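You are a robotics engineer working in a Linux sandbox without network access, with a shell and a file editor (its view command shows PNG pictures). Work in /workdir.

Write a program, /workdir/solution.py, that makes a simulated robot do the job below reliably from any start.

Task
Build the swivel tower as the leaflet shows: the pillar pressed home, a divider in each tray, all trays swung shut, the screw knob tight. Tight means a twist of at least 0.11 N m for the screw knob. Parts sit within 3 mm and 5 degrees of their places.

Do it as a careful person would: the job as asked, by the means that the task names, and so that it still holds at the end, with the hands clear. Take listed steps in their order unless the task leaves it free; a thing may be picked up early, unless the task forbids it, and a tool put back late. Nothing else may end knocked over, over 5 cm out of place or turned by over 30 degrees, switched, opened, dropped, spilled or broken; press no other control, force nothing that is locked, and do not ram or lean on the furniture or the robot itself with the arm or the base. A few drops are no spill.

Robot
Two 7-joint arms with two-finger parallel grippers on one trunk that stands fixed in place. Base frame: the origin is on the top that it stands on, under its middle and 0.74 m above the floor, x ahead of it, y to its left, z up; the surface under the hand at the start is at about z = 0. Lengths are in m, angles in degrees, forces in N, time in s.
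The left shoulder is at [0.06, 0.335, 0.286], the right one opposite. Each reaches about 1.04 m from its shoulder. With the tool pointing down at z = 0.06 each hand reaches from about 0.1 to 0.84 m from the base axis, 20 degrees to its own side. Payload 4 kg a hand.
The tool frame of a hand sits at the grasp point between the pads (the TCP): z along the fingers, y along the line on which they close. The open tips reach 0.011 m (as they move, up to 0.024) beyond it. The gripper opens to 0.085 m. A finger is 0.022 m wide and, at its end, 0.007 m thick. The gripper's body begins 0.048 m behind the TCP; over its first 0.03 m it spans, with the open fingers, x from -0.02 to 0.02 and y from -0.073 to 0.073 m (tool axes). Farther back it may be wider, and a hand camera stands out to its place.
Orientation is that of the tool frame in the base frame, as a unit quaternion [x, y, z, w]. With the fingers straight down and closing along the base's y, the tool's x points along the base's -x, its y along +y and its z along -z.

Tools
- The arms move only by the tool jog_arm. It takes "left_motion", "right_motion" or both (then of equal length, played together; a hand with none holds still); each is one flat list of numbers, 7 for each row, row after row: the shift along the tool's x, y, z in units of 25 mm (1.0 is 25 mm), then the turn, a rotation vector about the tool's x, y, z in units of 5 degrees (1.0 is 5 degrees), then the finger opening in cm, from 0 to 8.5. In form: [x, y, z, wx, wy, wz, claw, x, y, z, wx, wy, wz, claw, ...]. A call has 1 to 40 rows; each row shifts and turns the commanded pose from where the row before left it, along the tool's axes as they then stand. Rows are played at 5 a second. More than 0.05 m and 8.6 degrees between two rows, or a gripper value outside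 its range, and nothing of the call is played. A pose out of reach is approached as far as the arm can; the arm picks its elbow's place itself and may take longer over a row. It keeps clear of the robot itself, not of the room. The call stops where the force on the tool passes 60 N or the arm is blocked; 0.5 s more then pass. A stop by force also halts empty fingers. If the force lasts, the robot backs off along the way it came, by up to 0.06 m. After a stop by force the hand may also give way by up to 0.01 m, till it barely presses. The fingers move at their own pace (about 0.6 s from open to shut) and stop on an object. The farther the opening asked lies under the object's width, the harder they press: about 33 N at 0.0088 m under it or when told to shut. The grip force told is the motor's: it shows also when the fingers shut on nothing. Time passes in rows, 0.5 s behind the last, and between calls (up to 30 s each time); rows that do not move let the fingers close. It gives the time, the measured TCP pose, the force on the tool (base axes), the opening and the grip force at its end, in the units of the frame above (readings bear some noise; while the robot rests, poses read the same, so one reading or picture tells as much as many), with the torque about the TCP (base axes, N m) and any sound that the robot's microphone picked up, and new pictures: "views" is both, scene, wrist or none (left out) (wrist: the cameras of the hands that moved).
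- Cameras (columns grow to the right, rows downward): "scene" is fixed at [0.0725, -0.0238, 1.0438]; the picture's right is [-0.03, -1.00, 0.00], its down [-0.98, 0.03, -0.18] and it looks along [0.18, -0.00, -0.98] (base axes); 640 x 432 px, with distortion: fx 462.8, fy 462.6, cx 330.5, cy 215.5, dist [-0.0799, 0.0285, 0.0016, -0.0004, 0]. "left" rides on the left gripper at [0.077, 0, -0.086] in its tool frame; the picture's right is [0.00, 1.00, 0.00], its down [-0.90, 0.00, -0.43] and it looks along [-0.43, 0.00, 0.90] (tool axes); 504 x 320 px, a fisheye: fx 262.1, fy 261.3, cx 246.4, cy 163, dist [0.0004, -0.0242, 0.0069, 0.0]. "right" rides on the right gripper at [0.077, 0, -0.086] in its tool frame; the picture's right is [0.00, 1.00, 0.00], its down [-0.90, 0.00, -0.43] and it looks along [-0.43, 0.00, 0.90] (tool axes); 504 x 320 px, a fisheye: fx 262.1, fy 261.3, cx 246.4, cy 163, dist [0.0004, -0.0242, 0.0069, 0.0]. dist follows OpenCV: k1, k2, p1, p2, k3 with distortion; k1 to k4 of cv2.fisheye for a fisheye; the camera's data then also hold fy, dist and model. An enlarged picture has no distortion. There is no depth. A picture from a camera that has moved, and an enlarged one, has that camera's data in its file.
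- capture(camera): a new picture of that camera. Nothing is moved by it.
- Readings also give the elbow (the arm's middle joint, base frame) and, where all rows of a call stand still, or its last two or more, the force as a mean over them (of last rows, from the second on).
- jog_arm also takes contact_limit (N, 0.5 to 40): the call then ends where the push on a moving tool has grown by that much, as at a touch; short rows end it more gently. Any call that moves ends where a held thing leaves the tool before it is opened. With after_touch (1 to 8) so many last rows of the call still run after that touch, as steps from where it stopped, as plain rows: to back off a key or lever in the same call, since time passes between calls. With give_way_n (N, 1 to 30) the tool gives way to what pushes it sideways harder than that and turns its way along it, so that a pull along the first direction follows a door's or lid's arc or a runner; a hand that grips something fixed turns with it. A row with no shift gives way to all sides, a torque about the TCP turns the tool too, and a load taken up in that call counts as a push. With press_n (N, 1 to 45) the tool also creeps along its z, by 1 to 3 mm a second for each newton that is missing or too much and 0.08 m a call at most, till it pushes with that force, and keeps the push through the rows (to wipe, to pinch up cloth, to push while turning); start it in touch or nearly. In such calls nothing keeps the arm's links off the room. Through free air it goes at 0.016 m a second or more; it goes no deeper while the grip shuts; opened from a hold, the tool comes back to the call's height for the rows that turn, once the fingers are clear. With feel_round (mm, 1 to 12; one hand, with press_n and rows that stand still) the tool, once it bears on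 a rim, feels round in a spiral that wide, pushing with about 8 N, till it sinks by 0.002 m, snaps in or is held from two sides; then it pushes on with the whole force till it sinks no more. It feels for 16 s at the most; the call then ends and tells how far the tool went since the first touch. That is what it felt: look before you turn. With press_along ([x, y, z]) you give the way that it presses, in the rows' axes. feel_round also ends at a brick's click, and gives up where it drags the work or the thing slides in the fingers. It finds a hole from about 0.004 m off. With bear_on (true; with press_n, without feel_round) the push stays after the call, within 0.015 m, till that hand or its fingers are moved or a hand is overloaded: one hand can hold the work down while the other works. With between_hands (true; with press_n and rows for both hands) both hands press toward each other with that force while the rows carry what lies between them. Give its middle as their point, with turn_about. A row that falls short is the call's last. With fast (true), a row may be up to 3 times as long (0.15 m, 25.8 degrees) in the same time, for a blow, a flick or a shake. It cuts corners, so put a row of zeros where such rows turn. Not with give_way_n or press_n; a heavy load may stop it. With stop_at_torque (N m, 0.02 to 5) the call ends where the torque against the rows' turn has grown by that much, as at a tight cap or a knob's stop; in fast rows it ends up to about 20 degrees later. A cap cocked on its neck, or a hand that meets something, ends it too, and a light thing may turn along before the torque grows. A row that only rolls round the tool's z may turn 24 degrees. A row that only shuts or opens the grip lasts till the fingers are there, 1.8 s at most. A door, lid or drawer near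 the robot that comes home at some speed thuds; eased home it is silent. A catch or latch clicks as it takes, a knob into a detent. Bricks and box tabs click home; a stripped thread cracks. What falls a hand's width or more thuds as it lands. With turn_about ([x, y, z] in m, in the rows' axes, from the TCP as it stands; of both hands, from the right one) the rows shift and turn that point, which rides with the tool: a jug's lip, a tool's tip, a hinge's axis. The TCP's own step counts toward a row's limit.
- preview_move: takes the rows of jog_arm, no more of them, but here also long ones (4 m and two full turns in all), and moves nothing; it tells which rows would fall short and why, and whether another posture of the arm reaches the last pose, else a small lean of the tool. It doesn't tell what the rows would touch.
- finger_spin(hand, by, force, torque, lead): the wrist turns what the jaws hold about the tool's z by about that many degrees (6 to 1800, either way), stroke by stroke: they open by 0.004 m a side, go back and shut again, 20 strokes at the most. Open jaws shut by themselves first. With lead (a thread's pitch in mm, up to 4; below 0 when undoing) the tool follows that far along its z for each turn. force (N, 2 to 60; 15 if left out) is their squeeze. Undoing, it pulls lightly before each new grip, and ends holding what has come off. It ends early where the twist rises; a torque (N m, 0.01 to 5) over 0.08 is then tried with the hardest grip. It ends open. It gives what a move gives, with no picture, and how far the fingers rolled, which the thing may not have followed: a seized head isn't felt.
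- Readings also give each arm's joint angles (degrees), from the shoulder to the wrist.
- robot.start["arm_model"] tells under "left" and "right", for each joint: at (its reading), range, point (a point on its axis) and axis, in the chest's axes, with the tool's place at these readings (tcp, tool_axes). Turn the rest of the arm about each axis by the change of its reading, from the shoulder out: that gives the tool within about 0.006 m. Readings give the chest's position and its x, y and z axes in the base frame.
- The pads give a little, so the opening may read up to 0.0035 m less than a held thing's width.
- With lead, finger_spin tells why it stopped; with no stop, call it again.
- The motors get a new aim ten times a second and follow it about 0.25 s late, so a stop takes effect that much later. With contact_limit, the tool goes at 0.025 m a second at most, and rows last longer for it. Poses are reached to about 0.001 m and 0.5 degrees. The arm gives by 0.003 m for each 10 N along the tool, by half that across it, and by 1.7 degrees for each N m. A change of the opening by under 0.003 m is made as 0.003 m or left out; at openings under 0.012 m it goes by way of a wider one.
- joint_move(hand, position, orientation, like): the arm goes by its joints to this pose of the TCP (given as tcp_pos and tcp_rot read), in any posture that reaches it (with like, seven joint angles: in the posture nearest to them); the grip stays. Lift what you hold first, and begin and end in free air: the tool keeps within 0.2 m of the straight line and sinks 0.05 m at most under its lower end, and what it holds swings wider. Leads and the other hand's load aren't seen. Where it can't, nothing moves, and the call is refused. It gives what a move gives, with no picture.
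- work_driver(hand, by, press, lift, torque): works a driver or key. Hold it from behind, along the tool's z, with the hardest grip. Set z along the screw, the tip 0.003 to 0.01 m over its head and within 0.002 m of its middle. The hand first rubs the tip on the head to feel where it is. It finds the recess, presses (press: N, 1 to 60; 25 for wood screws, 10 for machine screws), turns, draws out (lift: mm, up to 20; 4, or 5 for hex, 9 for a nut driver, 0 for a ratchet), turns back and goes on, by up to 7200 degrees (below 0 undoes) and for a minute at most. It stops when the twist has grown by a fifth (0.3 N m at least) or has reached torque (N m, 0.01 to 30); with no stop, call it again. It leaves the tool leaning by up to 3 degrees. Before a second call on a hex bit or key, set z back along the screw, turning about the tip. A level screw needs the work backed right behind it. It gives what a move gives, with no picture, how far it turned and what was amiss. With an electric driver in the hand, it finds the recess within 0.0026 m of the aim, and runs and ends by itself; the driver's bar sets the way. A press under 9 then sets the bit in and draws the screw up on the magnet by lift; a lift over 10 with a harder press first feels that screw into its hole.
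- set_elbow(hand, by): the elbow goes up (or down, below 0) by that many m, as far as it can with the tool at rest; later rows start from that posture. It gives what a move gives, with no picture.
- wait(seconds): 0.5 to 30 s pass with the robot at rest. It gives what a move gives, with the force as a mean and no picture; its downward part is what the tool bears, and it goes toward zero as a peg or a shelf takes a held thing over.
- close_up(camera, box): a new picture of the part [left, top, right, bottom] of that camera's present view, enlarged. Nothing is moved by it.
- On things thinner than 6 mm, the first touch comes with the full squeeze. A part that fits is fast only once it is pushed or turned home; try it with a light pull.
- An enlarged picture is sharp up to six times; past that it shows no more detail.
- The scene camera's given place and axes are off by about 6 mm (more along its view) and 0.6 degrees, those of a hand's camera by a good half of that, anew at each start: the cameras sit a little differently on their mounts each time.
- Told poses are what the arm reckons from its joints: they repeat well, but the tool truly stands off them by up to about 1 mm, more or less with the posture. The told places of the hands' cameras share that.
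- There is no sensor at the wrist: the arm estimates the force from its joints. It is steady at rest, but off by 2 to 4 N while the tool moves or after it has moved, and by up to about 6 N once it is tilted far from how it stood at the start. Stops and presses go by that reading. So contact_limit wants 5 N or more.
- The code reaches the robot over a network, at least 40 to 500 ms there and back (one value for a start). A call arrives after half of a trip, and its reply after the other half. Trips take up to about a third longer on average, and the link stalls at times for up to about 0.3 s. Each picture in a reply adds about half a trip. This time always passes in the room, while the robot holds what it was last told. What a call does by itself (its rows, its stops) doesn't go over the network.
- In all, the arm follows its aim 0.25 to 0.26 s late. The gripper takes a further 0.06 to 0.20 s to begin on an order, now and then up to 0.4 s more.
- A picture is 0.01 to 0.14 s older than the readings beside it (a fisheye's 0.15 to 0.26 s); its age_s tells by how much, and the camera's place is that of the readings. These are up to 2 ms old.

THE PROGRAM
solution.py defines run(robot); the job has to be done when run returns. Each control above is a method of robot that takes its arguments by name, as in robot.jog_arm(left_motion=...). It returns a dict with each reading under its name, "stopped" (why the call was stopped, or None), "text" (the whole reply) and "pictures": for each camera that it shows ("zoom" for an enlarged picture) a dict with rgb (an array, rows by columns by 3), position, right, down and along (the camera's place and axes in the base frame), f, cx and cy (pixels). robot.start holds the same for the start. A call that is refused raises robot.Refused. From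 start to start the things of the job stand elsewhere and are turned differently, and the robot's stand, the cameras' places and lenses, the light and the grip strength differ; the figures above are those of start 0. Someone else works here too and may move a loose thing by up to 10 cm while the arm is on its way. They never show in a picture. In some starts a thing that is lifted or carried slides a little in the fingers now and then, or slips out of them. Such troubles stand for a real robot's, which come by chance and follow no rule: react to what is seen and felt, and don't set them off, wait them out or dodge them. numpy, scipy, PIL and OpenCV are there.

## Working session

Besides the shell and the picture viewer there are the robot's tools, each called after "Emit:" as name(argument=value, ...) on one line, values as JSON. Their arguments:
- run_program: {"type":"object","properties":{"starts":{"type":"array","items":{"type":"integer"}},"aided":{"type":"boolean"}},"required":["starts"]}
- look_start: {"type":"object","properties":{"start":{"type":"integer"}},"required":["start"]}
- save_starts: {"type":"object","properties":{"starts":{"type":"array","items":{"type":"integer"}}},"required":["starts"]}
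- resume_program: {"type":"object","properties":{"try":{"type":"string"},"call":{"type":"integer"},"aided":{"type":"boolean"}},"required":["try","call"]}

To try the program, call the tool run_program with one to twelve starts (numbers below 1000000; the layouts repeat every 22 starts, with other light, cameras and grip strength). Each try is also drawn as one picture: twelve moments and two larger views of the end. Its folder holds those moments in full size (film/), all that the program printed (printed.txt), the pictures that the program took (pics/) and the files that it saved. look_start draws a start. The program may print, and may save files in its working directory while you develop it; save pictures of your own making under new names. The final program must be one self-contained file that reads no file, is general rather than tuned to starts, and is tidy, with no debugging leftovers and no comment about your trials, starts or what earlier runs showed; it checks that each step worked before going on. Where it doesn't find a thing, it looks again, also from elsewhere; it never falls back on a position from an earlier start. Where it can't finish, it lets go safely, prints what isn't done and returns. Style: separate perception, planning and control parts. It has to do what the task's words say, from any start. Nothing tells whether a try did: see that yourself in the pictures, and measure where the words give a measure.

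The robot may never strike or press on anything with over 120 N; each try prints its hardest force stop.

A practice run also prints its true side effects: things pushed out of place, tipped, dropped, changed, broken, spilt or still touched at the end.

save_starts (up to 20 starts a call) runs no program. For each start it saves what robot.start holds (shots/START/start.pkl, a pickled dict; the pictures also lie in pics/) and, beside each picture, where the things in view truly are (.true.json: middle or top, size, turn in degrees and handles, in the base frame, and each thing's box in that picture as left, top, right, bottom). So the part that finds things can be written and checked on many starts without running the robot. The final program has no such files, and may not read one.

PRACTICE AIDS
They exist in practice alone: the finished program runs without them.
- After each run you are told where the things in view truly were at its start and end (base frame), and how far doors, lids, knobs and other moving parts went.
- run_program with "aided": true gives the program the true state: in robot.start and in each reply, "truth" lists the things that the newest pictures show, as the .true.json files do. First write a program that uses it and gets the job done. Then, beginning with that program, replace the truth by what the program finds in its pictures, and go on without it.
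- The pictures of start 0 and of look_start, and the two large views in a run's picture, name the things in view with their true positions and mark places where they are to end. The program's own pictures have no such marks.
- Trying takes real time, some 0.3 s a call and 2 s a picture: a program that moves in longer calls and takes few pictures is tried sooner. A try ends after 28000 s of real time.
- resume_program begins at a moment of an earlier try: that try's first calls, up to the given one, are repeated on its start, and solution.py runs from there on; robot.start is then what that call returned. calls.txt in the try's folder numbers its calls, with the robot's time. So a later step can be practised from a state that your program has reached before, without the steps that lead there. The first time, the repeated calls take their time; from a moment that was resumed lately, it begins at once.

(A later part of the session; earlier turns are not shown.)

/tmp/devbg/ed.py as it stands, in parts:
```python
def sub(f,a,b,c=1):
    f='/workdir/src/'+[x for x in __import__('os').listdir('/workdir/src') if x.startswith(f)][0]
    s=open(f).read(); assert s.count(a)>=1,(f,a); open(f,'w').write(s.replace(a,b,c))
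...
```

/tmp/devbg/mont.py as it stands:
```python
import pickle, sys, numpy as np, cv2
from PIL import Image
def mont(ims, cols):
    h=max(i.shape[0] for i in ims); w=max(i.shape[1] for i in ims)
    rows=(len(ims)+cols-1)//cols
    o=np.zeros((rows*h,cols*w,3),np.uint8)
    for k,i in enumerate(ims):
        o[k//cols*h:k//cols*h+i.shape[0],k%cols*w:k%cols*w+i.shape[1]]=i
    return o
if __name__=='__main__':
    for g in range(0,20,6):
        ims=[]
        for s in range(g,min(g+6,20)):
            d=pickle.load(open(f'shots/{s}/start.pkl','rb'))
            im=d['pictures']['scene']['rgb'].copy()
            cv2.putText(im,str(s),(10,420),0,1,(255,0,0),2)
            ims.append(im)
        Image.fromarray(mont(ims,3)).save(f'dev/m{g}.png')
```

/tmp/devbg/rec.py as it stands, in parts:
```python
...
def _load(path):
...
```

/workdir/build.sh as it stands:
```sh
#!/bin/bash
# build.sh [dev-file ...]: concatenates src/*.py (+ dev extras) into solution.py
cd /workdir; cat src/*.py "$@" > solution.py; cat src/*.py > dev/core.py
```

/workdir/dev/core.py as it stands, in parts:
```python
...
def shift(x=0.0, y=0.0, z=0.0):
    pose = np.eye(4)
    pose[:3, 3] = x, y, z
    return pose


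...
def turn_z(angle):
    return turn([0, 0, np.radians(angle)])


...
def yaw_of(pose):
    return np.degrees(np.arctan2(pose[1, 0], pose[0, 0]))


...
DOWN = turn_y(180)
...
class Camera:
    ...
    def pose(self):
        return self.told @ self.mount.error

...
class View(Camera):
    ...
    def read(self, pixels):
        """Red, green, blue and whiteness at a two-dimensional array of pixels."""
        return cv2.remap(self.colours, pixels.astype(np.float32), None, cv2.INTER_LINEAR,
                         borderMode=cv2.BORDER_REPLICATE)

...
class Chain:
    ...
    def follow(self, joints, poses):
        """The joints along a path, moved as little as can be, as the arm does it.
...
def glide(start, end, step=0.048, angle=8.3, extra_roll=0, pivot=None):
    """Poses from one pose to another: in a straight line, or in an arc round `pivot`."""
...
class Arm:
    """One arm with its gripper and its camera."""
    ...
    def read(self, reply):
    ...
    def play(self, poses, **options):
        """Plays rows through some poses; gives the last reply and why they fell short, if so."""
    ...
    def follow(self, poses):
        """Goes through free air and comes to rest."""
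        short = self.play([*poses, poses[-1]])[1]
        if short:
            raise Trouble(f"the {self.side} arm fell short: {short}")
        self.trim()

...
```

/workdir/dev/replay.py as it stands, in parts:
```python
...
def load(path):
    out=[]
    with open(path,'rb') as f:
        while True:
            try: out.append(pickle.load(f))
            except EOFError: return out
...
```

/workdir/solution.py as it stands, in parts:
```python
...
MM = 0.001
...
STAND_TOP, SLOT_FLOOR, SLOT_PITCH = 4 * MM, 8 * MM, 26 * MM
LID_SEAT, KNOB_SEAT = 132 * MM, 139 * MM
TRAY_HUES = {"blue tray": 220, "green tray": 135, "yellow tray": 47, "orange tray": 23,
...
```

```bash
cd /workdir && cat src/50_control* && cat dev/rec.py dev/replay.py dev/cases.py dev/t19.py dev/ed.py
```

```text
# ======================================================================================
# Control
# ======================================================================================

class Arm:
    """One arm with its gripper and its camera."""
    WIDE, TOUCH = 85 * MM, 7

    def __init__(self, robot, side):
        self.robot, self.side = robot, side
        start = robot.start
        chest = shift(*start["chest position"])
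        chest[:3, :3] = np.array(start["chest axes"]).T
        self.chain, self.heard = Chain(start["arm_model"][side], chest), ""
        self.read(start)
        self.aim, self.claw = self.pose, self.WIDE
        self.lens, self.mount = start["pictures"][side], Mount(3.5 * MM, 0.35)
        self.eye = inv(self.pose) @ told_pose(self.lens)

    def read(self, reply):
        side = self.side
        self.pose = shift(*reply[f"{side}_tcp_pos"])
        self.pose[:3, :3] = Rotation.from_quat(reply[f"{side}_tcp_rot"]).as_matrix()
        self.joints, self.gap = np.radians(reply[f"{side}_joint angles"]), reply[f"{side}_finger_gap"]
        self.elbow = np.array(reply[f"{side}_elbow"])
        self.heard += str(reply.get("heard", ""))
        return reply

    def balls(self):
        return self.chain.balls([self.pose], self.elbow[None])

    def rows(self, poses):
        """The flat list of rows that leads from the present aim through some poses."""
        steps = np.array([step_between(a, b) for a, b in zip([self.aim, *poses], poses)])
        return np.c_[steps[:, :3] / 0.025, np.degrees(steps[:, 3:]) / 5,
                     np.full(len(poses), self.claw * 100)].ravel().tolist()

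    def note(self, reply, aim):
        """Takes in the reply to rows that led to `aim`; tells why they fell short, if they did."""
        self.read(reply)
        short = reply["stopped"] or ("out of reach" if "out of reach" in reply["text"] else None)
        self.aim = self.pose if short else aim
        return short

    def play(self, poses, **options):
        """Plays rows through some poses; gives the last reply and why they fell short, if so."""
        for first in range(0, len(poses), 40):
            part = poses[first:first + 40]
            reply = self.robot.jog_arm(**{f"{self.side}_motion": self.rows(part)}, **options)
            short = self.note(reply, part[-1])
            if short:
                break
        return reply, short

    def trim(self):
        """In free air the tool rests within a step of its aim, which keeps the aim known."""
        off = np.clip(self.aim[:3, 3] - self.pose[:3, 3], -0.65 * MM, 0.65 * MM)
        twist = np.clip(rotation_vector(self.aim @ inv(self.pose)), -0.005, 0.005)
        self.aim = turn(twist) @ self.pose
        self.aim[:3, 3] = self.pose[:3, 3] + off

    def follow(self, poses):
        """Goes through free air and comes to rest."""
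        short = self.play([*poses, poses[-1]])[1]
        if short:
            raise Trouble(f"the {self.side} arm fell short: {short}")
        self.trim()

    def take(self, route):
        for way, joints in route.legs:
            if joints is None:
                self.follow(way)
                continue
            reply = self.robot.joint_move(
                hand=self.side, position=way[:3, 3].tolist(), like=np.degrees(joints).tolist(),
                orientation=Rotation.from_matrix(way[:3, :3]).as_quat().tolist())
            short = self.note(reply, way)
            if short:
                raise Trouble(f"the {self.side} arm fell short: {short}")
            self.trim()
            self.move(way)

    def move(self, pose, step=0.048):
        self.follow(glide(self.aim, pose, step))

    def rise(self, height, step=0.02):
        self.move(shift(z=height) @ self.aim, step)

    def feel(self, poses):
        """Goes through poses as far as the way is free; tells whether it touched something."""
        short = self.play(poses, contact_limit=self.TOUCH)[1]
        if short and "force" not in short:
            raise Trouble(f"the {self.side} arm fell short: {short}")
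        return bool(short)

    def reach(self, pose, step=5 * MM):
        return self.feel(glide(self.aim, pose, step, 2))

    def press(self, force, seconds, **options):
        """Pushes straight down with a force."""
        along = (-self.pose[2, :3]).tolist()
        self.play([self.aim] * round(5 * seconds), press_n=force, press_along=along, **options)
        self.aim = self.pose

    def set_jaws(self, opening):
        self.claw = opening
        self.play([self.aim])

    def holds(self, kind):
        return self.claw == 0 and abs(self.gap - kind.width) < max(0.15 * kind.width, 2.2 * MM)

    def spin(self, angle, **options):
        """Turns what the jaws hold, stroke by stroke; the jaws end open."""
        reply = self.read(self.robot.finger_spin(hand=self.side, by=angle, **options))
        self.aim, self.claw = self.pose, self.gap
        return reply

    def cover(self, pose):
        return [solid.moved(pose) for solid in hand_solids(self.gap) + finger_solids(self.gap)]

    def camera(self, pose):
        """The hand's camera as it would stand with the tool at a pose."""
        return Camera(self.lens, pose @ self.eye, self.mount, self.cover(pose))

    def view(self, picture):
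        return View(picture, self.mount, self.cover(self.pose))

    def glance(self):
        return self.view(self.robot.capture(camera=self.side)["pictures"][self.side])

    def close_up(self, points, margin=12):
        """An enlarged view of some points."""
        camera = self.camera(self.pose)
        pixels = np.clip(camera.project(points)[0], 0, camera.size)
        middle = (pixels.min(0) + pixels.max(0)) / 2
        half = np.maximum(np.ptp(pixels, axis=0) / 2 + margin, 42)
        corners = np.clip([middle - half, middle + half], 0, camera.size).astype(int)
        reply = self.robot.close_up(camera=self.side, box=corners.ravel().tolist())
        return self.view(reply["pictures"]["zoom"])


def follow_together(robot, paths):
    """Plays a path for each of both arms at the same time and brings them to rest."""
    count = max(len(poses) for poses in paths.values()) + 1
    paths = {arm: poses + poses[-1:] * (count - len(poses)) for arm, poses in paths.items()}
    for first in range(0, count, 40):
        parts = {arm: poses[first:first + 40] for arm, poses in paths.items()}
        reply = robot.jog_arm(**{f"{arm.side}_motion": arm.rows(part) for arm, part in parts.items()})
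        if any([arm.note(reply, part[-1]) for arm, part in parts.items()]):
            return
    for arm in paths:
        arm.trim()


# ---------------------------------------------------------------- dev recorder
import pickle as _pk, os as _os, sys as _sys, time as _time, traceback as _tb
class _Rec:
    def __init__(s, robot, past=None):
        s._r, s.Refused, s._past, s._f, s._n = robot, robot.Refused, list(past or []), open("log.pkl", "wb"), 0
        s.start = s._past.pop(0)[2] if s._past else robot.start
        s._save("start", {}, s.start)
    def _save(s, name, kw, reply):
        if isinstance(reply, dict) and reply.get("pictures"):
            reply = dict(reply, pictures={k: dict(p, rgb=cv2.imencode(".png", p["rgb"], [cv2.IMWRITE_PNG_COMPRESSION, 1])[1]) for k, p in reply["pictures"].items()})
        _pk.dump((name, kw, reply), s._f); s._f.flush()
    def __getattr__(s, name):
        def call(**kw):
            if s._past:
                was, _, reply = s._past.pop(0)
                assert was == name, (was, name, s._n)
            else:
                try: reply = getattr(s._r, name)(**kw)
                except s.Refused as e: reply = str(e)
            s._n += 1; s._save(name, kw, reply)
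            if isinstance(reply, str): raise s.Refused(reply)
            return reply
        return call
def _load(path):
    out = []
    with open(path, "rb") as f:
        while True:
            try: name, kw, r = _pk.load(f)
            except EOFError: return out
            if isinstance(r, dict):
                for p in (r.get("pictures") or {}).values(): p["rgb"] = cv2.imdecode(p["rgb"], cv2.IMREAD_COLOR)
            out.append((name, kw, r))
RESUME = None
def run(robot):
    past = _load(RESUME[0])[:RESUME[1] + 1] if RESUME else None
    Job(_Rec(robot, past)).run()
"""replay(run) -> events: every fit with its views, the call number and the truth."""
import sys, pickle, copy, importlib.util, io, contextlib
sys.path.insert(0,'/workdir/dev')
import cv2, numpy as np
class End(BaseException): pass
def load(path):
    out=[]
    with open(path,'rb') as f:
        while True:
            try: out.append(pickle.load(f))
            except EOFError: return out
def decode(r):
    if isinstance(r,dict) and r.get('pictures'):
        r=dict(r,pictures={k:dict(p,rgb=cv2.imdecode(p['rgb'],cv2.IMREAD_COLOR)) for k,p in r['pictures'].items()})
    return r
class Fake:
    class Refused(Exception): pass
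    def __init__(s,log,upto=None):
        s.log,s.n,s.upto=log,0,upto or len(log)-1; s.start=decode(log[0][2]); s.truth=log[0][2].get('truth',[])
    def __getattr__(s,name):
        def call(**kw):
            s.n+=1
            if s.n>s.upto: raise End('end')
            was,_,r=s.log[s.n]
            if was!=name: raise End(f'diverged at {s.n}: {was} != {name}')
            if isinstance(r,str): raise s.Refused(r)
            s.truth=r.get('truth',s.truth); return decode(r)
        return call
def module(path):
    spec=importlib.util.spec_from_file_location('sol',path); m=importlib.util.module_from_spec(spec); sys.modules['sol']=m; spec.loader.exec_module(m); return m
def replay(run,upto=None,code=None,hooks=('fit_on_table','fit_in_tower','fit_divider','fit_in_hand','fit_turnable'),quiet=False):
    m=module(code or f'/workdir/runs/{run}/solution.py'); robot=Fake(load(f'/workdir/runs/{run}/log.pkl'),upto); events=[]; depth=[0]
    def wrap(name):
        f=getattr(m,name)
        def g(body,views,*a,**k):
            before=body.pose.copy(); depth[0]+=1
            solids=a[0] if a else []
            try: res=f(body,views,*a,**k)
            finally: depth[0]-=1
            if depth[0]==0:
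                vs=views if isinstance(views,list) else [views]
                vs=[copy.copy(v) for v in vs]
                for v in vs: v.cover=list(v.cover)
                events.append(dict(fn=name,n=robot.n,caller=sys._getframe(1).f_code.co_name,before=before,body=copy.copy(body),views=vs,solids=list(solids),res=res,truth=robot.truth,args=a))
            return res
        setattr(m,name,g)
    for h in hooks:
        if hasattr(m,h): wrap(h)
    m.print=lambda *a,**k: (quiet or print(f'[{robot.n}]',*a))
    job=m.Job(robot)
    try: job.run()
    except End as e: quiet or print(e)
    except KeyError as e: print("KeyError",e)
    return m,job,robot,events
"""cases(run): fits of a recorded run, with views rebuilt for the present code."""
from util import *; from replay import *
import core
def tool(r,h):
    P=shift(*r[h+'_tcp_pos']); P[:3,:3]=Rotation.from_quat(r[h+'_tcp_rot']).as_matrix(); return P
def conv(s): return Solid(s.pose,s.half,s.round)
def cases(run,upto=None):
    f=f'/tmp/cases_{run}.pkl'
    try: return pickle.load(open(f,'rb'))
    except FileNotFoundError: pass
    m,job,robot,ev=replay(run,upto,quiet=True); out=[]; M={}
    for h,a in job.arms.items(): M[h]=Mount(1,1); M[h].error=a.mount.error; M[h].weight=a.mount.weight
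    names={getattr(m,k):k for k in ('TRAY','DIVIDER','PILLAR','LID','KNOB','FOOT')}
    for e in ev:
        v=e['views'][0]; h=[k for k,a in job.arms.items() if a.mount is v.mount][0]
        r=next(x[2] for x in robot.log[e['n']::-1] if isinstance(x[2],dict) and h+'_tcp_pos' in x[2])
        out.append(dict(n=e['n'],caller=e['caller'],shape=names.get(e['body'].shape,'tower'),picture=v.picture,mount=M[h],side=h,tool=tool(r,h),gap=r[h+'_finger_gap'],before=e['before'],after=e['body'].pose,pivot=e['body'].pivot,solids=[conv(s) for s in e['solids']],truth=e['truth'],res=e['res']))
    pickle.dump(out,open(f,'wb')); return out
def view_of(c): return View(c['picture'],c['mount'],[s.moved(c['tool']) for s in hand_solids(c['gap'])+finger_solids(c['gap'])])
def six(a,b): return step_between(a,b)/in_metres([1]*6)
def nearest_truth(c,key,pose):
    T=[true_pose(t) for t in c['truth'] if key in t['name']]
    return min(T,key=lambda p:norm(p[:3,3]-pose[:3,3])) if T else None
if __name__=='__main__':
    for r in sys.argv[1:]: cases(r)
from cases import *
ims=[]; items=[]
for run in ('009_start0','009_start5','009_start12'):
    for c in cases(run):
        if c['shape']=='DIVIDER':
            v=view_of(c); b=Body(DIVIDER,c['before'],c['pivot'])
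            span={'look_again':(4,9,0,0,0,1.6),'measure_hold':(6,1,4,0,10,0.8),'inspect':(2,3,4,0,0,4.8)}[c['caller']]
            t0=time.time(); fit_divider(b,v,c['solids'],span); sc=match_flute(b,v,c['solids'],(0,)*6)
            T=nearest_truth(c,'divider',b.pose); T=T if abs(wrap(yaw_of(T)-yaw_of(b.pose)))<90 else T@turn_z(180)
            print(run[9:],c['n'],c['caller'][:4],f'{sc:.2f} {support(b,v,c["solids"])[0]:.2f} {time.time()-t0:.1f}s','move',six(c['before'],b.pose).round(1),'vs truth',six(T,b.pose).round(1)[[0,1,2,5]], 'tool y',round((inv(c['tool'])@b.frame)[1,3]/MM,1) if 'meas' in c['caller'] else '')
            if 'meas' in c['caller']: ims.append(overlay(v,[b],c['solids'],scale=1.25,gain=1.5,label=f"{run[9:]} {c['n']}")[:,215:415])
            items.append((b.pose,v,c['solids']))
save(ims,8)
def make(p):
    per,A,w,ph,L,H,T=p; x=np.arange(-35,35.1,1.0); rate=-2*np.pi/per
    def fl(aside,white):
        along=unit(np.c_[np.ones(len(x)),A*rate*np.cos(rate*(x-ph)),0*x]); pts=np.c_[x,A*np.sin(rate*(x-ph)),0*x+20]+aside*np.cross([0,0,1],along)
        return np.c_[pts*MM,along,np.full(len(x),white)]
    def ln(a,b,n):
        a,b=np.array(a,float),np.array(b,float); return line(a,b,spacing=norm(b-a)/(n-0.5))
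    return Shape([fl(-w,1),fl(w,-1)]+[ln((-L,y,z),(L,y,z),19) for y in (-T,T) for z in (20-H,20)]+[ln((x,-1.2,z),(x,1.2,z),8) for x in (-L,L) for z in (20-H,20)]+[ln((x,y,20-H),(x,y,20),10) for x in (-L,L) for y in (-T,T)],[box((-L,L),(-T,T),(20-H,20))])
print(fitdims(make,[7.79,1,0.45,0,37,20,1.5],[(p,v) for p,v,s in items],doubts=(0.4,0.3,0.2,0.15,0.15),prior=1)[:2])
def sub(f,a,b,c=1):
    f='/workdir/src/'+[x for x in __import__('os').listdir('/workdir/src') if x.startswith(f)][0]
    s=open(f).read(); assert s.count(a)>=1,(f,a); open(f,'w').write(s.replace(a,b,c))
def between(f,a,b,new):
    """replaces from the start of a up to (not including) b"""
    f='/workdir/src/'+[x for x in __import__('os').listdir('/workdir/src') if x.startswith(f)][0]
    s=open(f).read(); i=s.index(a); j=s.index(b,i+len(a)) if b else len(s); open(f,'w').write(s[:i]+new+s[j:])
```

```bash
cd /workdir && cat dev/r5.py dev/util.py && cat runs/010_start0/printed.txt && tail -60 runs/010_start0/calls.txt | cut -c1-150 | head -5; wc -l runs/010_start0/calls.txt
```

```text
from util import *; from replay import *
run=sys.argv[1]; key=sys.argv[2]; log=load(f'/workdir/runs/{run}/log.pkl')
for n in eval(sys.argv[3]):
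    name,kw,r=log[n]
    if isinstance(r,str): print(n,name,'REFUSED',r[:200]); continue
    h='left' if 'left_motion' in kw or kw.get('hand')=='left' or kw.get('camera')=='left' else 'right'
    o=f"{n} {name[:5]} {h[0]}"
    if h+'_tcp_pos' in r:
        p=np.array(r[h+'_tcp_pos']); o+=f" t{r['clock']:.0f} {(p/MM).round().astype(int).tolist()} g{r[h+'_finger_gap']/MM:.1f} F{np.round(r[h+'_wrist_force']).astype(int).tolist()} {'cl' if 'contact_limit' in kw else ''} {(r['stopped'] or '')[26:60]} {r.get('heard','')}"
    T=[t for t in r.get('truth',[]) if key in t['name'] and not (key=='divider' and abs(t['centre'][2]-0.018)<1e-4 and t['yaw']==0)]
    if key=='divider': T=T[-1:]
    print(o,[((np.array(t['centre'])/MM).round().astype(int).tolist(),t['yaw'],t['tilt']) for t in T])
import pickle,sys,json,time; sys.path.insert(0,'/workdir/dev')
from core import *
from mont import mont; from PIL import Image
np.set_printoptions(precision=3,suppress=True,linewidth=200)
def save(ims,cols=3,f='/workdir/dev/v.png'): Image.fromarray(mont(ims,cols)).save(f)
def overlay(view,bodies,solids=(),scale=2,crop=None,label='',gain=1.0):
    im=cv2.resize(np.clip(view.picture['rgb']*gain,0,255).astype(np.uint8),None,fx=scale,fy=scale,interpolation=cv2.INTER_CUBIC)
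    allp=[]
    for b in bodies:
        oth=[s for o in bodies if o is not b for s in o.solids()]
        t=EdgeTrace(b,view,[*solids,*oth])
        if t.count<1: continue
        bl=t.blur(0.4*MM); t.scan(2*bl.max()); off,w=t.nearest(bl)
        for p,ww in zip(t.pixels,w):
            cv2.circle(im,tuple(np.rint(((p+0.5)*scale-0.5)*8).astype(int)),8,(0,255,0) if ww>0.4 else (255,0,255),-1,cv2.LINE_AA,3)
        allp.append(t.pixels)
    if crop and allp:
        c=(np.vstack(allp).min(0)+np.vstack(allp).max(0))/2*scale
        x,y=np.clip(c-crop/2,0,np.maximum(np.array(im.shape[1::-1])-crop,0)).astype(int); im=im[y:y+crop,x:x+crop].copy()
    cv2.putText(im,label,(4,16),0,0.5,(255,255,0),1)
    return im
OFF={'tower foot':(6.5,-8.5),'tower lid':(9.5,-11)}
def true_pose(t):
    off=OFF.get(t['name'],(0,-6.5) if 'tray' in t['name'] else (0,0))
    return shift(t['centre'][0],t['centre'][1],t['foot_top_z'][0])@turn_z(t['yaw'])@shift(off[0]*MM,off[1]*MM)
def shape_of(n):
    return TRAY if 'tray' in n else {'tower foot':FOOT,'tower lid':LID,'white pillar':PILLAR,'white divider':DIVIDER,'screw knob':KNOB}.get(n)
def zoom(path,mount=None):
    p=pickle.load(open(path,'rb'))
    cover=[s.moved(p['tool']) for s in hand_solids(p['gap'])+finger_solids(p['gap'])] if 'tool' in p else []
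    return View(p,mount or Mount(0.004,0.4),cover)
def fitdims(make,p0,items,doubts=(1.5,1,0.7,0.5,0.3,0.25,0.2,0.2),solids=(),prior=3.0):
    """items: (pose, view); make(p)->Shape with constant sample count"""
    p=np.array(p0,float)
    for d in doubts:
        A=np.eye(len(p))/prior**2; b=A@(np.array(p0)-p); ws=[]
        for pose,v in items:
            sh=make(p); t=EdgeTrace(Body(sh,pose),v,solids)
            if t.count<3: continue
            eye=place(inv(pose),v.pose[:3,3]); S=sh.samples(eye)[:,:3]
            idx=[np.argmin(norm(S-l,axis=1)) for l in t.local]
            bl=t.blur(d*MM); t.scan(2.5*bl.max()); off,w=t.nearest(bl); ws.append(w.mean())
            J=[]
            for k in range(len(p)):
                q=p.copy(); q[k]+=1e-4; S2=make(q).samples(eye)[:,:3]
                if len(S2)!=len(S): q[k]-=2e-4; S2=2*S-make(q).samples(eye)[:,:3]
                J.append((t.pull*((S2-S)[idx]@pose[:3,:3].T)).sum(1)/1e-4)
            J=np.array(J).T; w=w/t.blur(0.2*MM)**2
            A+=J.T@(J*w[:,None]); b+=J.T@(off*w)
        p+=np.linalg.solve(A,b)
    return p,np.sqrt(np.diag(inv(A))),np.array(ws)
lid True 2.521416500288365
lid: it does not sit right
lid False 3.1868839204745036
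lid: it does not sit right
lid True 3.408575716219525
lid: it does not sit right
lid True 3.9216986703531074
lid: it does not sit right
lid True 3.6178276980161903
lid: it does not sit right
lid True 3.6770795415025646
lid: it does not sit right
Stopped, as the lid would not go into its place. Not done: lid, knob.
311 482.0 s jog_arm
312 482.2 s capture
313 484.1 s jog_arm
314 484.2 s close_up
315 485.6 s jog_arm
370 runs/010_start0/calls.txt
```

```bash
cd /workdir && cd dev && python r5.py 010_start0 lid 'range(225,262)' | cut -c1-170
```

```text
225 captu r [([419, -6, 12], -77.0, 0)]
226 jog_a r t374 [268, -62, 180] g3.1 F[-1, -2, 3]    [([419, -6, 12], -77.0, 0)]
227 close r [([419, -6, 12], -77.0, 0)]
228 jog_a r t376 [266, -63, 176] g3.1 F[-1, -1, 0]    [([419, -6, 12], -77.0, 0)]
229 jog_a r t379 [268, -63, 149] g3.1 F[-2, -3, 2] cl   [([419, -6, 12], -77.0, 0)]
230 close r [([419, -6, 12], -77.0, 0)]
231 jog_a r t380 [266, -64, 150] g3.1 F[-5, -2, 1] cl   [([419, -6, 12], -77.0, 0)]
232 jog_a r t382 [266, -63, 150] g12.0 F[-5, -3, 1]    [([419, -6, 12], -77.0, 0)]
233 jog_a r t383 [266, -64, 179] g12.0 F[-2, -2, 0]    [([419, -6, 12], -77.0, 0)]
234 jog_a r t384 [255, -25, 199] g12.0 F[-2, -3, 2]    [([419, -6, 12], -77.0, 0)]
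235 close r [([419, -6, 12], -77.0, 0)]
236 jog_a l t386 [440, 331, 320] g14.0 F[0, -1, -1]    [([419, -6, 12], -77.0, 0)]
237 jog_a r t388 [412, -16, 94] g36.1 F[-1, -1, 1]    [([419, -6, 12], -77.0, 0)]
238 close r [([419, -6, 12], -77.0, 0)]
239 jog_a r t390 [410, -16, 56] g36.1 F[-1, -2, 2]    [([419, -6, 12], -77.0, 0)]
240 jog_a r t392 [410, -17, 33] g36.1 F[-2, -2, 1] cl   [([419, -6, 12], -77.0, 0)]
241 jog_a r t393 [409, -16, 34] g17.9 F[-2, -2, 1]    [([419, -5, 13], -78.0, 0)]
242 jog_a r t395 [410, -16, 50] g17.9 F[-1, -2, 0] cl   [([419, -5, 29], -78.0, 0)]
243 jog_a r t396 [410, -16, 80] g17.9 F[-1, -1, 0]    [([419, -5, 59], -78.0, 0)]
244 jog_a r t400 [267, -98, 212] g17.9 F[-2, -1, 2]    [([255, -89, 191], 16.0, 0)]
245 captu r [([256, -89, 191], 16.0, 0)]
246 jog_a r t402 [265, -62, 196] g17.9 F[-3, -2, 1]    [([253, -54, 175], 16.0, 1)]
247 close r [([254, -54, 175], 16.0, 1)]
248 jog_a r t403 [266, -64, 190] g17.9 F[-3, -1, 1]    [([254, -55, 169], 16.0, 1)]
249 jog_a r t406 [266, -64, 169] g17.9 F[-1, 0, 2] cl and): the force on the tool change  [([254, -55, 148], 16.0, 1)]
250 close r [([254, -55, 148], 16.0, 1)]
251 jog_a r t408 [266, -64, 169] g26.0 F[-1, 0, 2]    [([254, -55, 148], 16.0, 1)]
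252 jog_a r t409 [266, -64, 198] g26.0 F[-1, 0, 0]    [([254, -55, 148], 16.0, 1)]
253 jog_a r t410 [268, -98, 218] g26.0 F[-2, -4, 3]    [([254, -55, 148], 16.0, 1)]
254 close r [([254, -55, 148], 16.0, 1)]
255 jog_a r t412 [267, -98, 218] g26.0 F[-2, -4, 3]    [([254, -55, 148], 16.0, 1)]
256 jog_a r t413 [267, -99, 219] g36.1 F[-2, -2, 3]    [([254, -55, 148], 16.0, 1)]
257 jog_a r t414 [267, -99, 227] g36.1 F[-1, -1, 1] cl   [([254, -55, 148], 16.0, 1)]
258 jog_a r t415 [267, -99, 227] g36.1 F[-1, -1, 1]    [([254, -55, 148], 16.0, 1)]
259 jog_a r t419 [440, -329, 320] g36.1 F[-1, -1, 2]    [([254, -55, 148], 16.0, 1)]
260 jog_a l t422 [266, -62, 229] g36.1 F[0, 1, -1]    [([254, -55, 148], 16.0, 1)]
261 close l [([254, -55, 148], 16.0, 1)]
```

```bash
cd /workdir && python - <<'E'
import sys; sys.path.insert(0,'dev')
from ed import *
sub('20','LID_SEAT, KNOB_SEAT = 132 * MM, 139 * MM','LID_SEAT, KNOB_SEAT = 135.5 * MM, 142.5 * MM')
E
cat > dev/resume.sh <<'E'
#!/bin/bash
# resume.sh run call
cd /workdir; echo "RESUME = ('/workdir/runs/$1/log.pkl', $2)" > /tmp/resume.py; ./build.sh dev/rec.py /tmp/resume.py
E
chmod +x dev/resume.sh; dev/resume.sh 010_start0 235; tail -3 solution.py; sed -n 230,238p runs/010_start0/calls.txt
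```

```text
    past = _load(RESUME[0])[:RESUME[1] + 1] if RESUME else None
    Job(_Rec(robot, past)).run()
RESUME = ('/workdir/runs/010_start0/log.pkl', 235)
230 379.1 s close_up
231 380.4 s jog_arm
232 381.5 s jog_arm
233 383.0 s jog_arm
234 384.1 s jog_arm
235 384.3 s close_up
236 386.5 s jog_arm
237 388.4 s jog_arm
238 388.6 s close_up
```

Emit:
resume_program(try="010_start0", call=235, aided=true)

```text
start 0: the program ran to its end; ended at 1129 s after 271 calls; force stops 0; side effects: none; picture: runs/011_start0/film.png
truly, at the start (base frame, m): tower foot middle [0.259, -0.058, 0.076], turned 17.0 degrees; blue round tray middle [0.276, -0.271, 0.012], turned -22.0 degrees; white divider middle [0.48, -0.233, 0.018], turned 0.0 degrees; green round tray middle [0.207, 0.213, 0.012], turned -80.0 degrees; white divider middle [0.48, -0.259, 0.018], turned 0.0 degrees; yellow round tray middle [0.396, -0.148, 0.012], turned -1.0 degrees; white divider middle [0.48, -0.285, 0.018], turned 0.0 degrees; orange round tray middle [0.266, 0.096, 0.012], turned -78.0 degrees; white divider middle [0.48, -0.311, 0.018], turned 0.0 degrees; red round tray middle [0.449, 0.125, 0.012], turned 102.0 degrees; white divider middle [0.48, -0.337, 0.018], turned 0.0 degrees; tower lid middle [0.419, -0.006, 0.012], turned -77.0 degrees; white pillar middle [0.475, -0.13, 0.068], turned -90.0 degrees; screw knob middle [0.379, -0.297, 0.011], turned 85.0 degrees; leaflet middle [0.639, -0.09, 0.133], turned -90.0 degrees; jute twine reel middle [0.395, 0.215, 0.022], turned -90.0 degrees
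truly, at the end (base frame, m): tower foot middle [0.245, -0.028, 0.076], turned -166.0 degrees; blue round tray middle [0.238, -0.028, 0.027], turned -166.0 degrees; green round tray middle [0.238, -0.028, 0.051], turned -166.0 degrees; yellow round tray middle [0.238, -0.028, 0.075], turned -166.0 degrees; orange round tray middle [0.235, -0.028, 0.099], turned -162.0 degrees; red round tray middle [0.235, -0.028, 0.123], turned -162.0 degrees; tower lid middle [0.248, -0.03, 0.148], turned -166.0 degrees; white pillar middle [0.285, -0.009, 0.08], turned 119.0 degrees; screw knob middle [0.249, -0.072, 0.154], turned 15.0 degrees; jute twine reel middle [0.395, 0.215, 0.022], turned -90.0 degrees; big cardboard bundle middle [0.465, 0.47, 0.018], turned -90.0 degrees; leaflet middle [0.639, -0.09, 0.133], turned -90.0 degrees
lid False -0.13367172878148148
knob True 7.096264889661002
s rolled: 810.0
strokes: 6 10.596264889661006
s rolled: 900.0
strokes: 6 11.396264889661001
s rolled: 540.0
strokes: 4
stopped: the grip shut on nothing 15.396264889661005
knob: it does not sit right
knob: the foot is nowhere to be seen
knob: the foot is nowhere to be seen
knob: the foot is nowhere to be seen
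knob: the foot is nowhere to be seen
knob: the foot is nowhere to be seen
Stopped, as the knob would not go into its place. Not done: knob.
```

View /workdir/runs/011_start0/film.png

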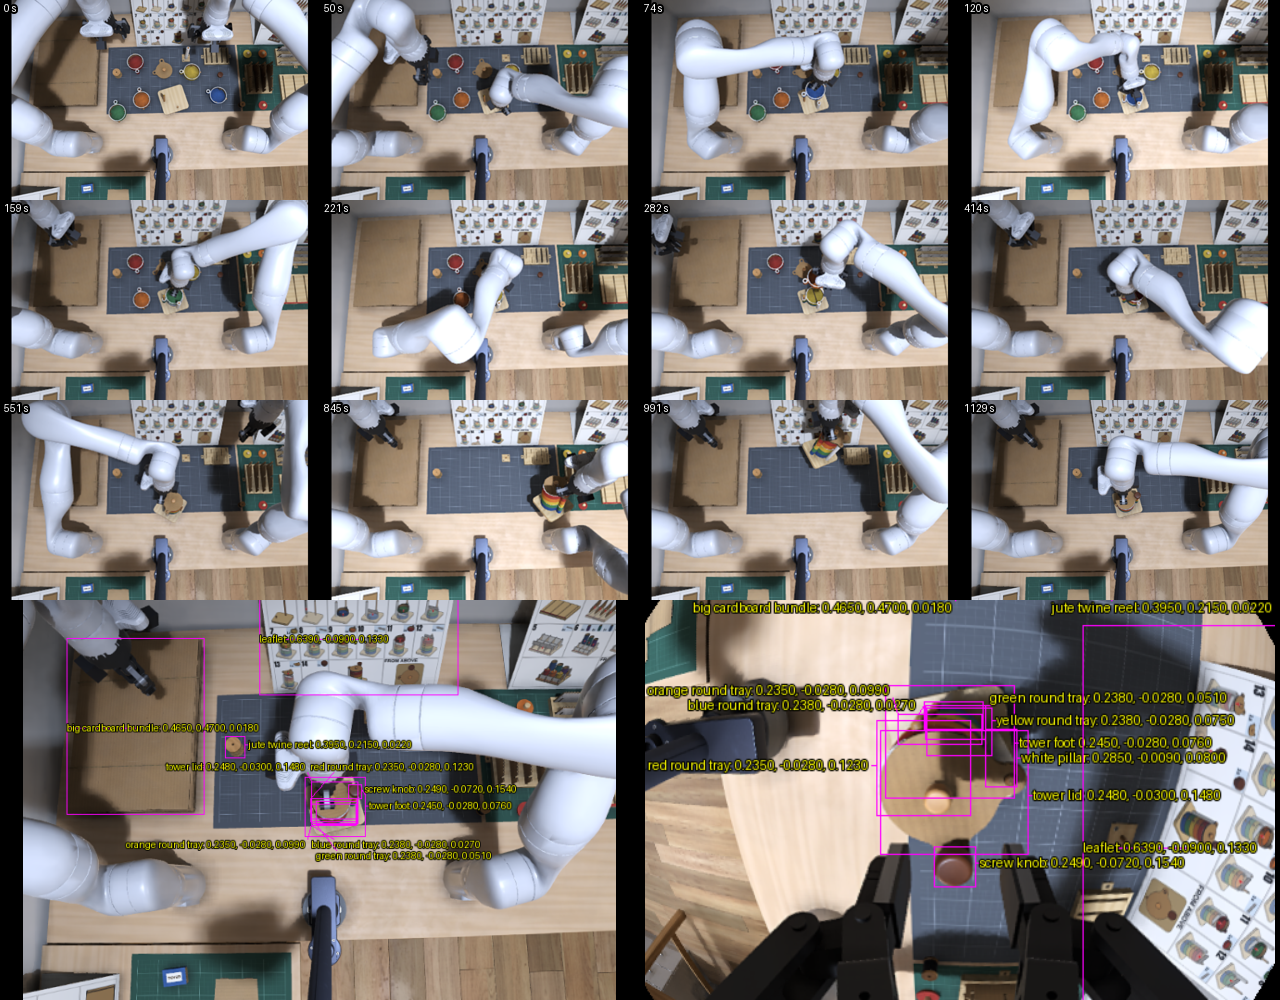

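```bash
cd /workdir/dev && python r5.py 011_start0 knob 'range(254,290)' | cut -c1-170; python r5.py 011_start0 foot 'range(268,280)' | cut -c1-170; python - <<'E'
from replay import *
log=load('/workdir/runs/011_start0/log.pkl')
for n,(name,kw,r) in enumerate(log):
    if name=='finger_spin': print(n,kw,{k:v for k,v in r.items() if k not in('text','truth','pictures') and not k.startswith(('chest',))}); 
print(log[[n for n,x in enumerate(log) if x[0]=='finger_spin'][0]][2]['text'])
E
```

```text
254 close r [([379, -297, 11], 85.0, 0)]
255 jog_a l t451 [417, 460, 320] g14.0 F[0, -1, -1]    [([379, -297, 11], 85.0, 0)]
256 jog_a r t453 [381, -289, 93] g44.0 F[-3, -1, 2]    [([379, -297, 11], 85.0, 0)]
257 close r [([379, -297, 11], 85.0, 0)]
258 jog_a r t454 [382, -289, 55] g44.0 F[-1, 0, 2]    [([379, -297, 11], 85.0, 0)]
259 jog_a r t456 [382, -289, 33] g44.0 F[-2, -4, 2] cl   [([379, -297, 11], 85.0, 0)]
260 jog_a r t458 [382, -289, 33] g28.0 F[-2, -4, 3]    [([378, -296, 11], 85.0, 0)]
261 jog_a r t459 [382, -288, 49] g28.0 F[-1, -3, 2] cl   [([378, -296, 27], 85.0, 0)]
262 jog_a r t461 [382, -289, 79] g28.0 F[1, 0, 1]    [([378, -296, 57], 85.0, 0)]
263 jog_a r t463 [415, 67, 62] g28.0 F[-2, -2, 0]    [([415, 59, 40], 115.0, 0)]
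264 jog_a r t465 [416, 66, 33] g28.0 F[-1, 0, 2] cl   [([416, 58, 11], 115.0, 0)]
265 jog_a r t467 [416, 66, 33] g36.7 F[-1, 0, 2]    [([415, 58, 11], 115.0, 0)]
266 jog_a r t468 [415, 67, 63] g36.7 F[-1, -2, 1]    [([415, 58, 11], 115.0, 0)]
267 jog_a r t472 [439, -330, 320] g36.7 F[-2, -2, 3]    [([415, 58, 11], 115.0, 0)]
268 jog_a l t475 [416, 61, 91] g44.0 F[0, 0, -2]    [([415, 58, 11], 115.0, 0)]
269 close l [([415, 58, 11], 115.0, 0)]
270 jog_a l t476 [416, 60, 54] g44.0 F[1, 0, 1]    [([415, 58, 11], 115.0, 0)]
271 jog_a l t478 [416, 59, 32] g44.0 F[0, 0, 1] cl   [([415, 58, 11], 115.0, 0)]
272 jog_a l t480 [416, 59, 32] g27.2 F[1, 0, -1]    [([414, 59, 11], 116.0, 0)]
273 jog_a l t481 [416, 59, 48] g27.2 F[1, 0, -2] cl   [([414, 59, 27], 116.0, 0)]
274 jog_a l t482 [416, 59, 78] g27.2 F[0, 0, -2]    [([414, 59, 57], 116.0, 0)]
275 jog_a l t484 [251, -12, 208] g27.2 F[0, 0, -1]    [([250, -12, 187], 88.0, 0)]
276 captu l [([250, -12, 187], 88.0, 1)]
277 jog_a l t486 [252, -13, 194] g27.2 F[0, 0, 0]    [([251, -13, 173], 88.0, 1)]
278 close l [([251, -13, 173], 88.0, 1)]
279 jog_a l t488 [255, -14, 187] g27.2 F[0, 0, 0]    [([253, -14, 166], 89.0, 4)]
280 jog_a l t490 [254, -14, 180] g27.2 F[-1, -1, 0] cl d): the force on the tool changed   [([251, -14, 160], 89.0, 0)]
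281 finge l t551 [259, -14, 184] g40.9 F[0, 1, -2]    [([254, -9, 158], 2.0, 0)]
282 finge l t623 [258, -13, 185] g41.2 F[0, 1, -1]    [([250, -11, 155], -177.0, 0)]
283 finge l t681 [258, -14, 189] g0.0 F[1, 0, -2]    [([248, -12, 154], 8.0, 0)]
284 jog_a l t682 [257, -14, 189] g36.7 F[1, 0, -2]    [([248, -12, 154], 8.0, 0)]
285 jog_a l t684 [257, -13, 219] g36.7 F[0, 0, -2]    [([248, -12, 154], 8.0, 0)]
286 jog_a l t684 [257, -13, 239] g36.7 F[0, -1, -2]    [([248, -12, 154], 8.0, 0)]
287 close l [([248, -12, 154], 8.0, 0)]
288 jog_a l t686 [257, -13, 239] g36.7 F[0, -1, -2]    [([248, -12, 154], 8.0, 0)]
289 jog_a l t687 [257, -13, 239] g44.0 F[0, -1, -2]    [([248, -12, 154], 8.0, 0)]
268 jog_a l t475 [416, 61, 91] g44.0 F[0, 0, -2]    [([258, -57, 76], 17.0, 0)]
269 close l [([258, -57, 76], 17.0, 0)]
270 jog_a l t476 [416, 60, 54] g44.0 F[1, 0, 1]    [([258, -57, 76], 17.0, 0)]
271 jog_a l t478 [416, 59, 32] g44.0 F[0, 0, 1] cl   [([258, -57, 76], 17.0, 0)]
272 jog_a l t480 [416, 59, 32] g27.2 F[1, 0, -1]    [([258, -57, 76], 17.0, 0)]
273 jog_a l t481 [416, 59, 48] g27.2 F[1, 0, -2] cl   [([258, -57, 76], 17.0, 0)]
274 jog_a l t482 [416, 59, 78] g27.2 F[0, 0, -2]    [([258, -57, 76], 17.0, 0)]
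275 jog_a l t484 [251, -12, 208] g27.2 F[0, 0, -1]    [([258, -57, 76], 17.0, 0)]
276 captu l [([258, -57, 76], 17.0, 0)]
277 jog_a l t486 [252, -13, 194] g27.2 F[0, 0, 0]    [([258, -57, 76], 17.0, 0)]
278 close l [([258, -57, 76], 17.0, 0)]
279 jog_a l t488 [255, -14, 187] g27.2 F[0, 0, 0]    [([258, -57, 76], 17.0, 0)]
281 {'hand': 'left', 'by': 1800, 'lead': 1, 'torque': 0.17, 'force': 20} {'stopped': None, 'clock': 550.9, 'left_tcp_pos': [0.2591, -0.0135, 0.184], 'left_tcp_rot': [0.782, 0.623, -0.012, -0.022], 'left_wrist_force': [0.4, 0.9, -1.5], 'left_mean force': [0.21, 0.9, -1.19], 'left_ft_torque': [0.02, 0.01, -0.25], 'left_finger_gap': 0.0409, 'left_grasp_force': 0.1, 'left_joint angles': [12.7, 50.4, -83.4, 102.6, 48.8, 77.2, 175.2], 'left_elbow': [0.375, 0.2701, 0.5591], 'right_tcp_pos': [0.4389, -0.3298, 0.32], 'right_tcp_rot': [0.954, 0.3, 0.001, -0.001], 'right_wrist_force': [-1.7, -2.5, 2.8], 'right_mean force': [-1.74, -2.48, 2.83], 'right_ft_torque': [0.31, -0.22, -0.14], 'right_finger_gap': 0.0367, 'right_grasp_force': 0.0, 'right_joint angles': [38.1, 11.8, 47.5, 94.3, -9.0, 77.9, 45.6], 'right_elbow': [0.1359, -0.28, 0.6969], 'fingers rolled': 810.0, 'strokes': 6}
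282 {'hand': 'left', 'by': 1800, 'lead': 1, 'torque': 0.17, 'force': 20} {'stopped': None, 'clock': 622.6, 'left_tcp_pos': [0.258, -0.0131, 0.1848], 'left_tcp_rot': [0.784, 0.621, -0.007, -0.016], 'left_wrist_force': [-0.3, 0.6, -1.3], 'left_mean force': [-0.05, 0.57, -1.24], 'left_ft_torque': [0.04, 0.01, -0.2], 'left_finger_gap': 0.0412, 'left_grasp_force': 0.7, 'left_joint angles': [12.8, 49.3, -82.9, 103.3, 48.7, 76.4, 175.2], 'left_elbow': [0.3691, 0.271, 0.5651], 'right_tcp_pos': [0.4389, -0.3298, 0.32], 'right_tcp_rot': [0.954, 0.3, 0.001, -0.001], 'right_wrist_force': [-1.8, -2.3, 2.8], 'right_mean force': [-1.84, -2.31, 2.79], 'right_ft_torque': [0.31, -0.24, -0.13], 'right_finger_gap': 0.0367, 'right_grasp_force': 0.1, 'right_joint angles': [38.0, 11.8, 47.4, 94.3, -9.0, 77.8, 45.6], 'right_elbow': [0.1359, -0.28, 0.6969], 'fingers rolled': 900.0, 'strokes': 6}
283 {'hand': 'left', 'by': 1800, 'lead': 1, 'torque': 0.17, 'force': 20} {'stopped': 'the grip shut on nothing', 'clock': 680.7, 'left_tcp_pos': [0.2575, -0.0137, 0.1888], 'left_tcp_rot': [-0.619, 0.785, 0.023, -0.008], 'left_wrist_force': [1.1, -0.1, -1.5], 'left_mean force': [1.63, -0.34, -0.68], 'left_ft_torque': [0.01, -0.06, -0.2], 'left_finger_gap': 0.0, 'left_grasp_force': 25.1, 'left_joint angles': [34.6, 25.2, -34.0, 102.9, 14.4, 59.0, 29.4], 'left_elbow': [0.2089, 0.2348, 0.6682], 'right_tcp_pos': [0.4389, -0.3298, 0.32], 'right_tcp_rot': [0.954, 0.3, 0.001, -0.001], 'right_wrist_force': [-2.0, -2.3, 2.8], 'right_mean force': [-2.0, -2.42, 2.77], 'right_ft_torque': [0.29, -0.27, -0.14], 'right_finger_gap': 0.0367, 'right_grasp_force': 0.1, 'right_joint angles': [37.9, 11.7, 47.2, 94.3, -8.9, 77.8, 45.5], 'right_elbow': [0.1359, -0.28, 0.6969], 'fingers rolled': 540.0, 'strokes': 4}
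clock: 550.9
left_tcp_pos: [0.2591, -0.0135, 0.184]
left_tcp_rot: [0.782, 0.623, -0.012, -0.022]
left_wrist_force: [0.4, 0.9, -1.5]
left_mean force: [0.21, 0.9, -1.19]
left_ft_torque: [0.02, 0.01, -0.25]
left_finger_gap: 0.0409
left_grasp_force: 0.1
left_joint angles: [12.7, 50.4, -83.4, 102.6, 48.8, 77.2, 175.2]
left_elbow: [0.375, 0.2701, 0.5591]
right_tcp_pos: [0.4389, -0.3298, 0.32]
right_tcp_rot: [0.954, 0.3, 0.001, -0.001]
right_wrist_force: [-1.7, -2.5, 2.8]
right_mean force: [-1.74, -2.48, 2.83]
right_ft_torque: [0.31, -0.22, -0.14]
right_finger_gap: 0.0367
right_grasp_force: 0.0
right_joint angles: [38.1, 11.8, 47.5, 94.3, -9.0, 77.9, 45.6]
right_elbow: [0.1359, -0.28, 0.6969]
chest position: [0.0, 0.0001, 0.2858]
chest axes: [[1.0, 0.0, 0.0], [0.0, 1.0, 0.0], [0.0, 0.0, 1.0]]
fingers rolled: 810.0
strokes: 6
```

```bash
cd /workdir/dev && python r5.py 011_start0 foot 'range(280,284)' | cut -c1-170; python - <<'E'
from replay import *
log=load('/workdir/runs/011_start0/log.pkl')
print([t for t in log[283][2]['truth'] if 'knob' in t['name'] or 'lid' in t['name']])
for n in range(272,281):
    r=log[n][2]; print(n,r.get('left_joint angles'),r.get('left_ft_torque'),r.get('left_grasp_force'))
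E
cat > /workdir/dev/exp_knob.py <<'E'


def run(robot):
    log = _load('/workdir/runs/011_start0/log.pkl')
    class R:
        start = log[0][2]
        def __getattr__(s, n): return getattr(robot, n)
    arm = Arm(R(), 'left'); arm.read(log[277][2]); arm.aim = arm.pose; arm.claw = 0
    def show(tag, r):
        T = {t['name']: t for t in r.get('truth', [])}
        k, f = T.get('screw knob'), T.get('tower foot')
        print(tag, f"t{r['clock']:.1f}", (arm.pose[:3, 3] / MM).round(1).tolist(), round(yaw_of(arm.pose)), f"q3 {np.degrees(arm.joints[2]):.0f} q7 {np.degrees(arm.joints[6]):.0f} g{arm.gap/MM:.1f}", 'F', r['left_wrist_force'], 'Tz', r['left_ft_torque'][2], (r['stopped'] or '')[:90], r.get('heard', ''),
              k and ((np.array(k['centre']) / MM).round().astype(int).tolist(), k['yaw'], k['tilt']), f and f['yaw'])
    axis = shift(0.2520, -0.0133)
    def at(z, yaw): return axis @ shift(z=z) @ turn_z(yaw) @ DOWN
    y0 = yaw_of(arm.pose @ DOWN)
    # wind back
    q7 = np.degrees(arm.joints[6]); back = q7 + 130
    arm.follow([at(0.19, y0 + a) for a in np.linspace(0, back, int(abs(back) / 23) + 2)[1:]])
    y0 += back
    r, _ = arm.play(glide(arm.aim, at(0.178, y0), 0.002), contact_limit=6); show('touch', r)
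    z = arm.pose[2, 3]
    for stroke in range(9):
        r, short = arm.play([at(z - a / 360 * MM, y0 - a) for a in np.arange(20, 261, 20)], stop_at_torque=0.12, **({'press_n': 8} if stroke else {}))
        show('turn', r)
        if short and stroke > 5: break
        z = arm.pose[2, 3]
        arm.claw = 0.038; arm.aim = arm.pose
        arm.play([arm.aim]); yaw = yaw_of(arm.pose @ DOWN); back = (y0 - yaw) % 360
        r, _ = arm.play([at(z, yaw + a) for a in np.linspace(0, back, int(back / 23) + 2)[1:]]); show('back', r)
        arm.claw = 0; r, _ = arm.play([arm.aim]); show('grip', r)
E
cd /workdir; ./build.sh dev/rec.py dev/exp_knob.py
```

```text
280 jog_a l t490 [254, -14, 180] g27.2 F[-1, -1, 0] cl d): the force on the tool changed   [([258, -57, 76], 17.0, 0)]
281 finge l t551 [259, -14, 184] g40.9 F[0, 1, -2]    [([226, -43, 76], -32.0, 0)]
282 finge l t623 [258, -13, 185] g41.2 F[0, 1, -1]    [([214, 13, 76], -115.0, 0)]
283 finge l t681 [258, -14, 189] g0.0 F[1, 0, -2]    [([226, 26, 76], -143.0, 0)]
[{'name': 'tower lid', 'centre': [0.23, 0.026, 0.148], 'size': [0.102, 0.107, 0.025], 'yaw': -143.0, 'tilt': 1, 'foot_top_z': [0.135, 0.161]}, {'name': 'screw knob', 'centre': [0.248, -0.012, 0.154], 'size': [0.028, 0.028, 0.021], 'yaw': 8.0, 'tilt': 0, 'foot_top_z': [0.143, 0.164]}]
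272 [29.3, 41.7, -11.6, 105.5, 13.7, 34.3, 115.5] [0.15, 0.01, -0.28] 32.7
273 [28.8, 39.9, -12.4, 105.0, 13.3, 36.6, 115.8] [0.2, 0.12, -0.1] 32.5
274 [27.7, 36.7, -13.8, 103.9, 12.6, 41.0, 116.5] [0.2, -0.03, -0.29] 32.5
275 [40.4, 19.9, -26.9, 104.4, 10.7, 58.0, 121.8] [0.23, -0.09, -0.31] 32.7
276 None None None
277 [40.6, 21.2, -26.7, 105.7, 11.6, 55.6, 121.0] [0.05, -0.13, -0.33] 32.6
278 None None None
279 [38.4, 24.1, -27.2, 103.3, 9.2, 57.7, 124.0] [0.08, -0.17, -0.21] 33.3
280 [38.6, 24.5, -27.2, 104.1, 9.6, 56.5, 123.5] [-0.08, -0.19, -0.36] 32.8
```

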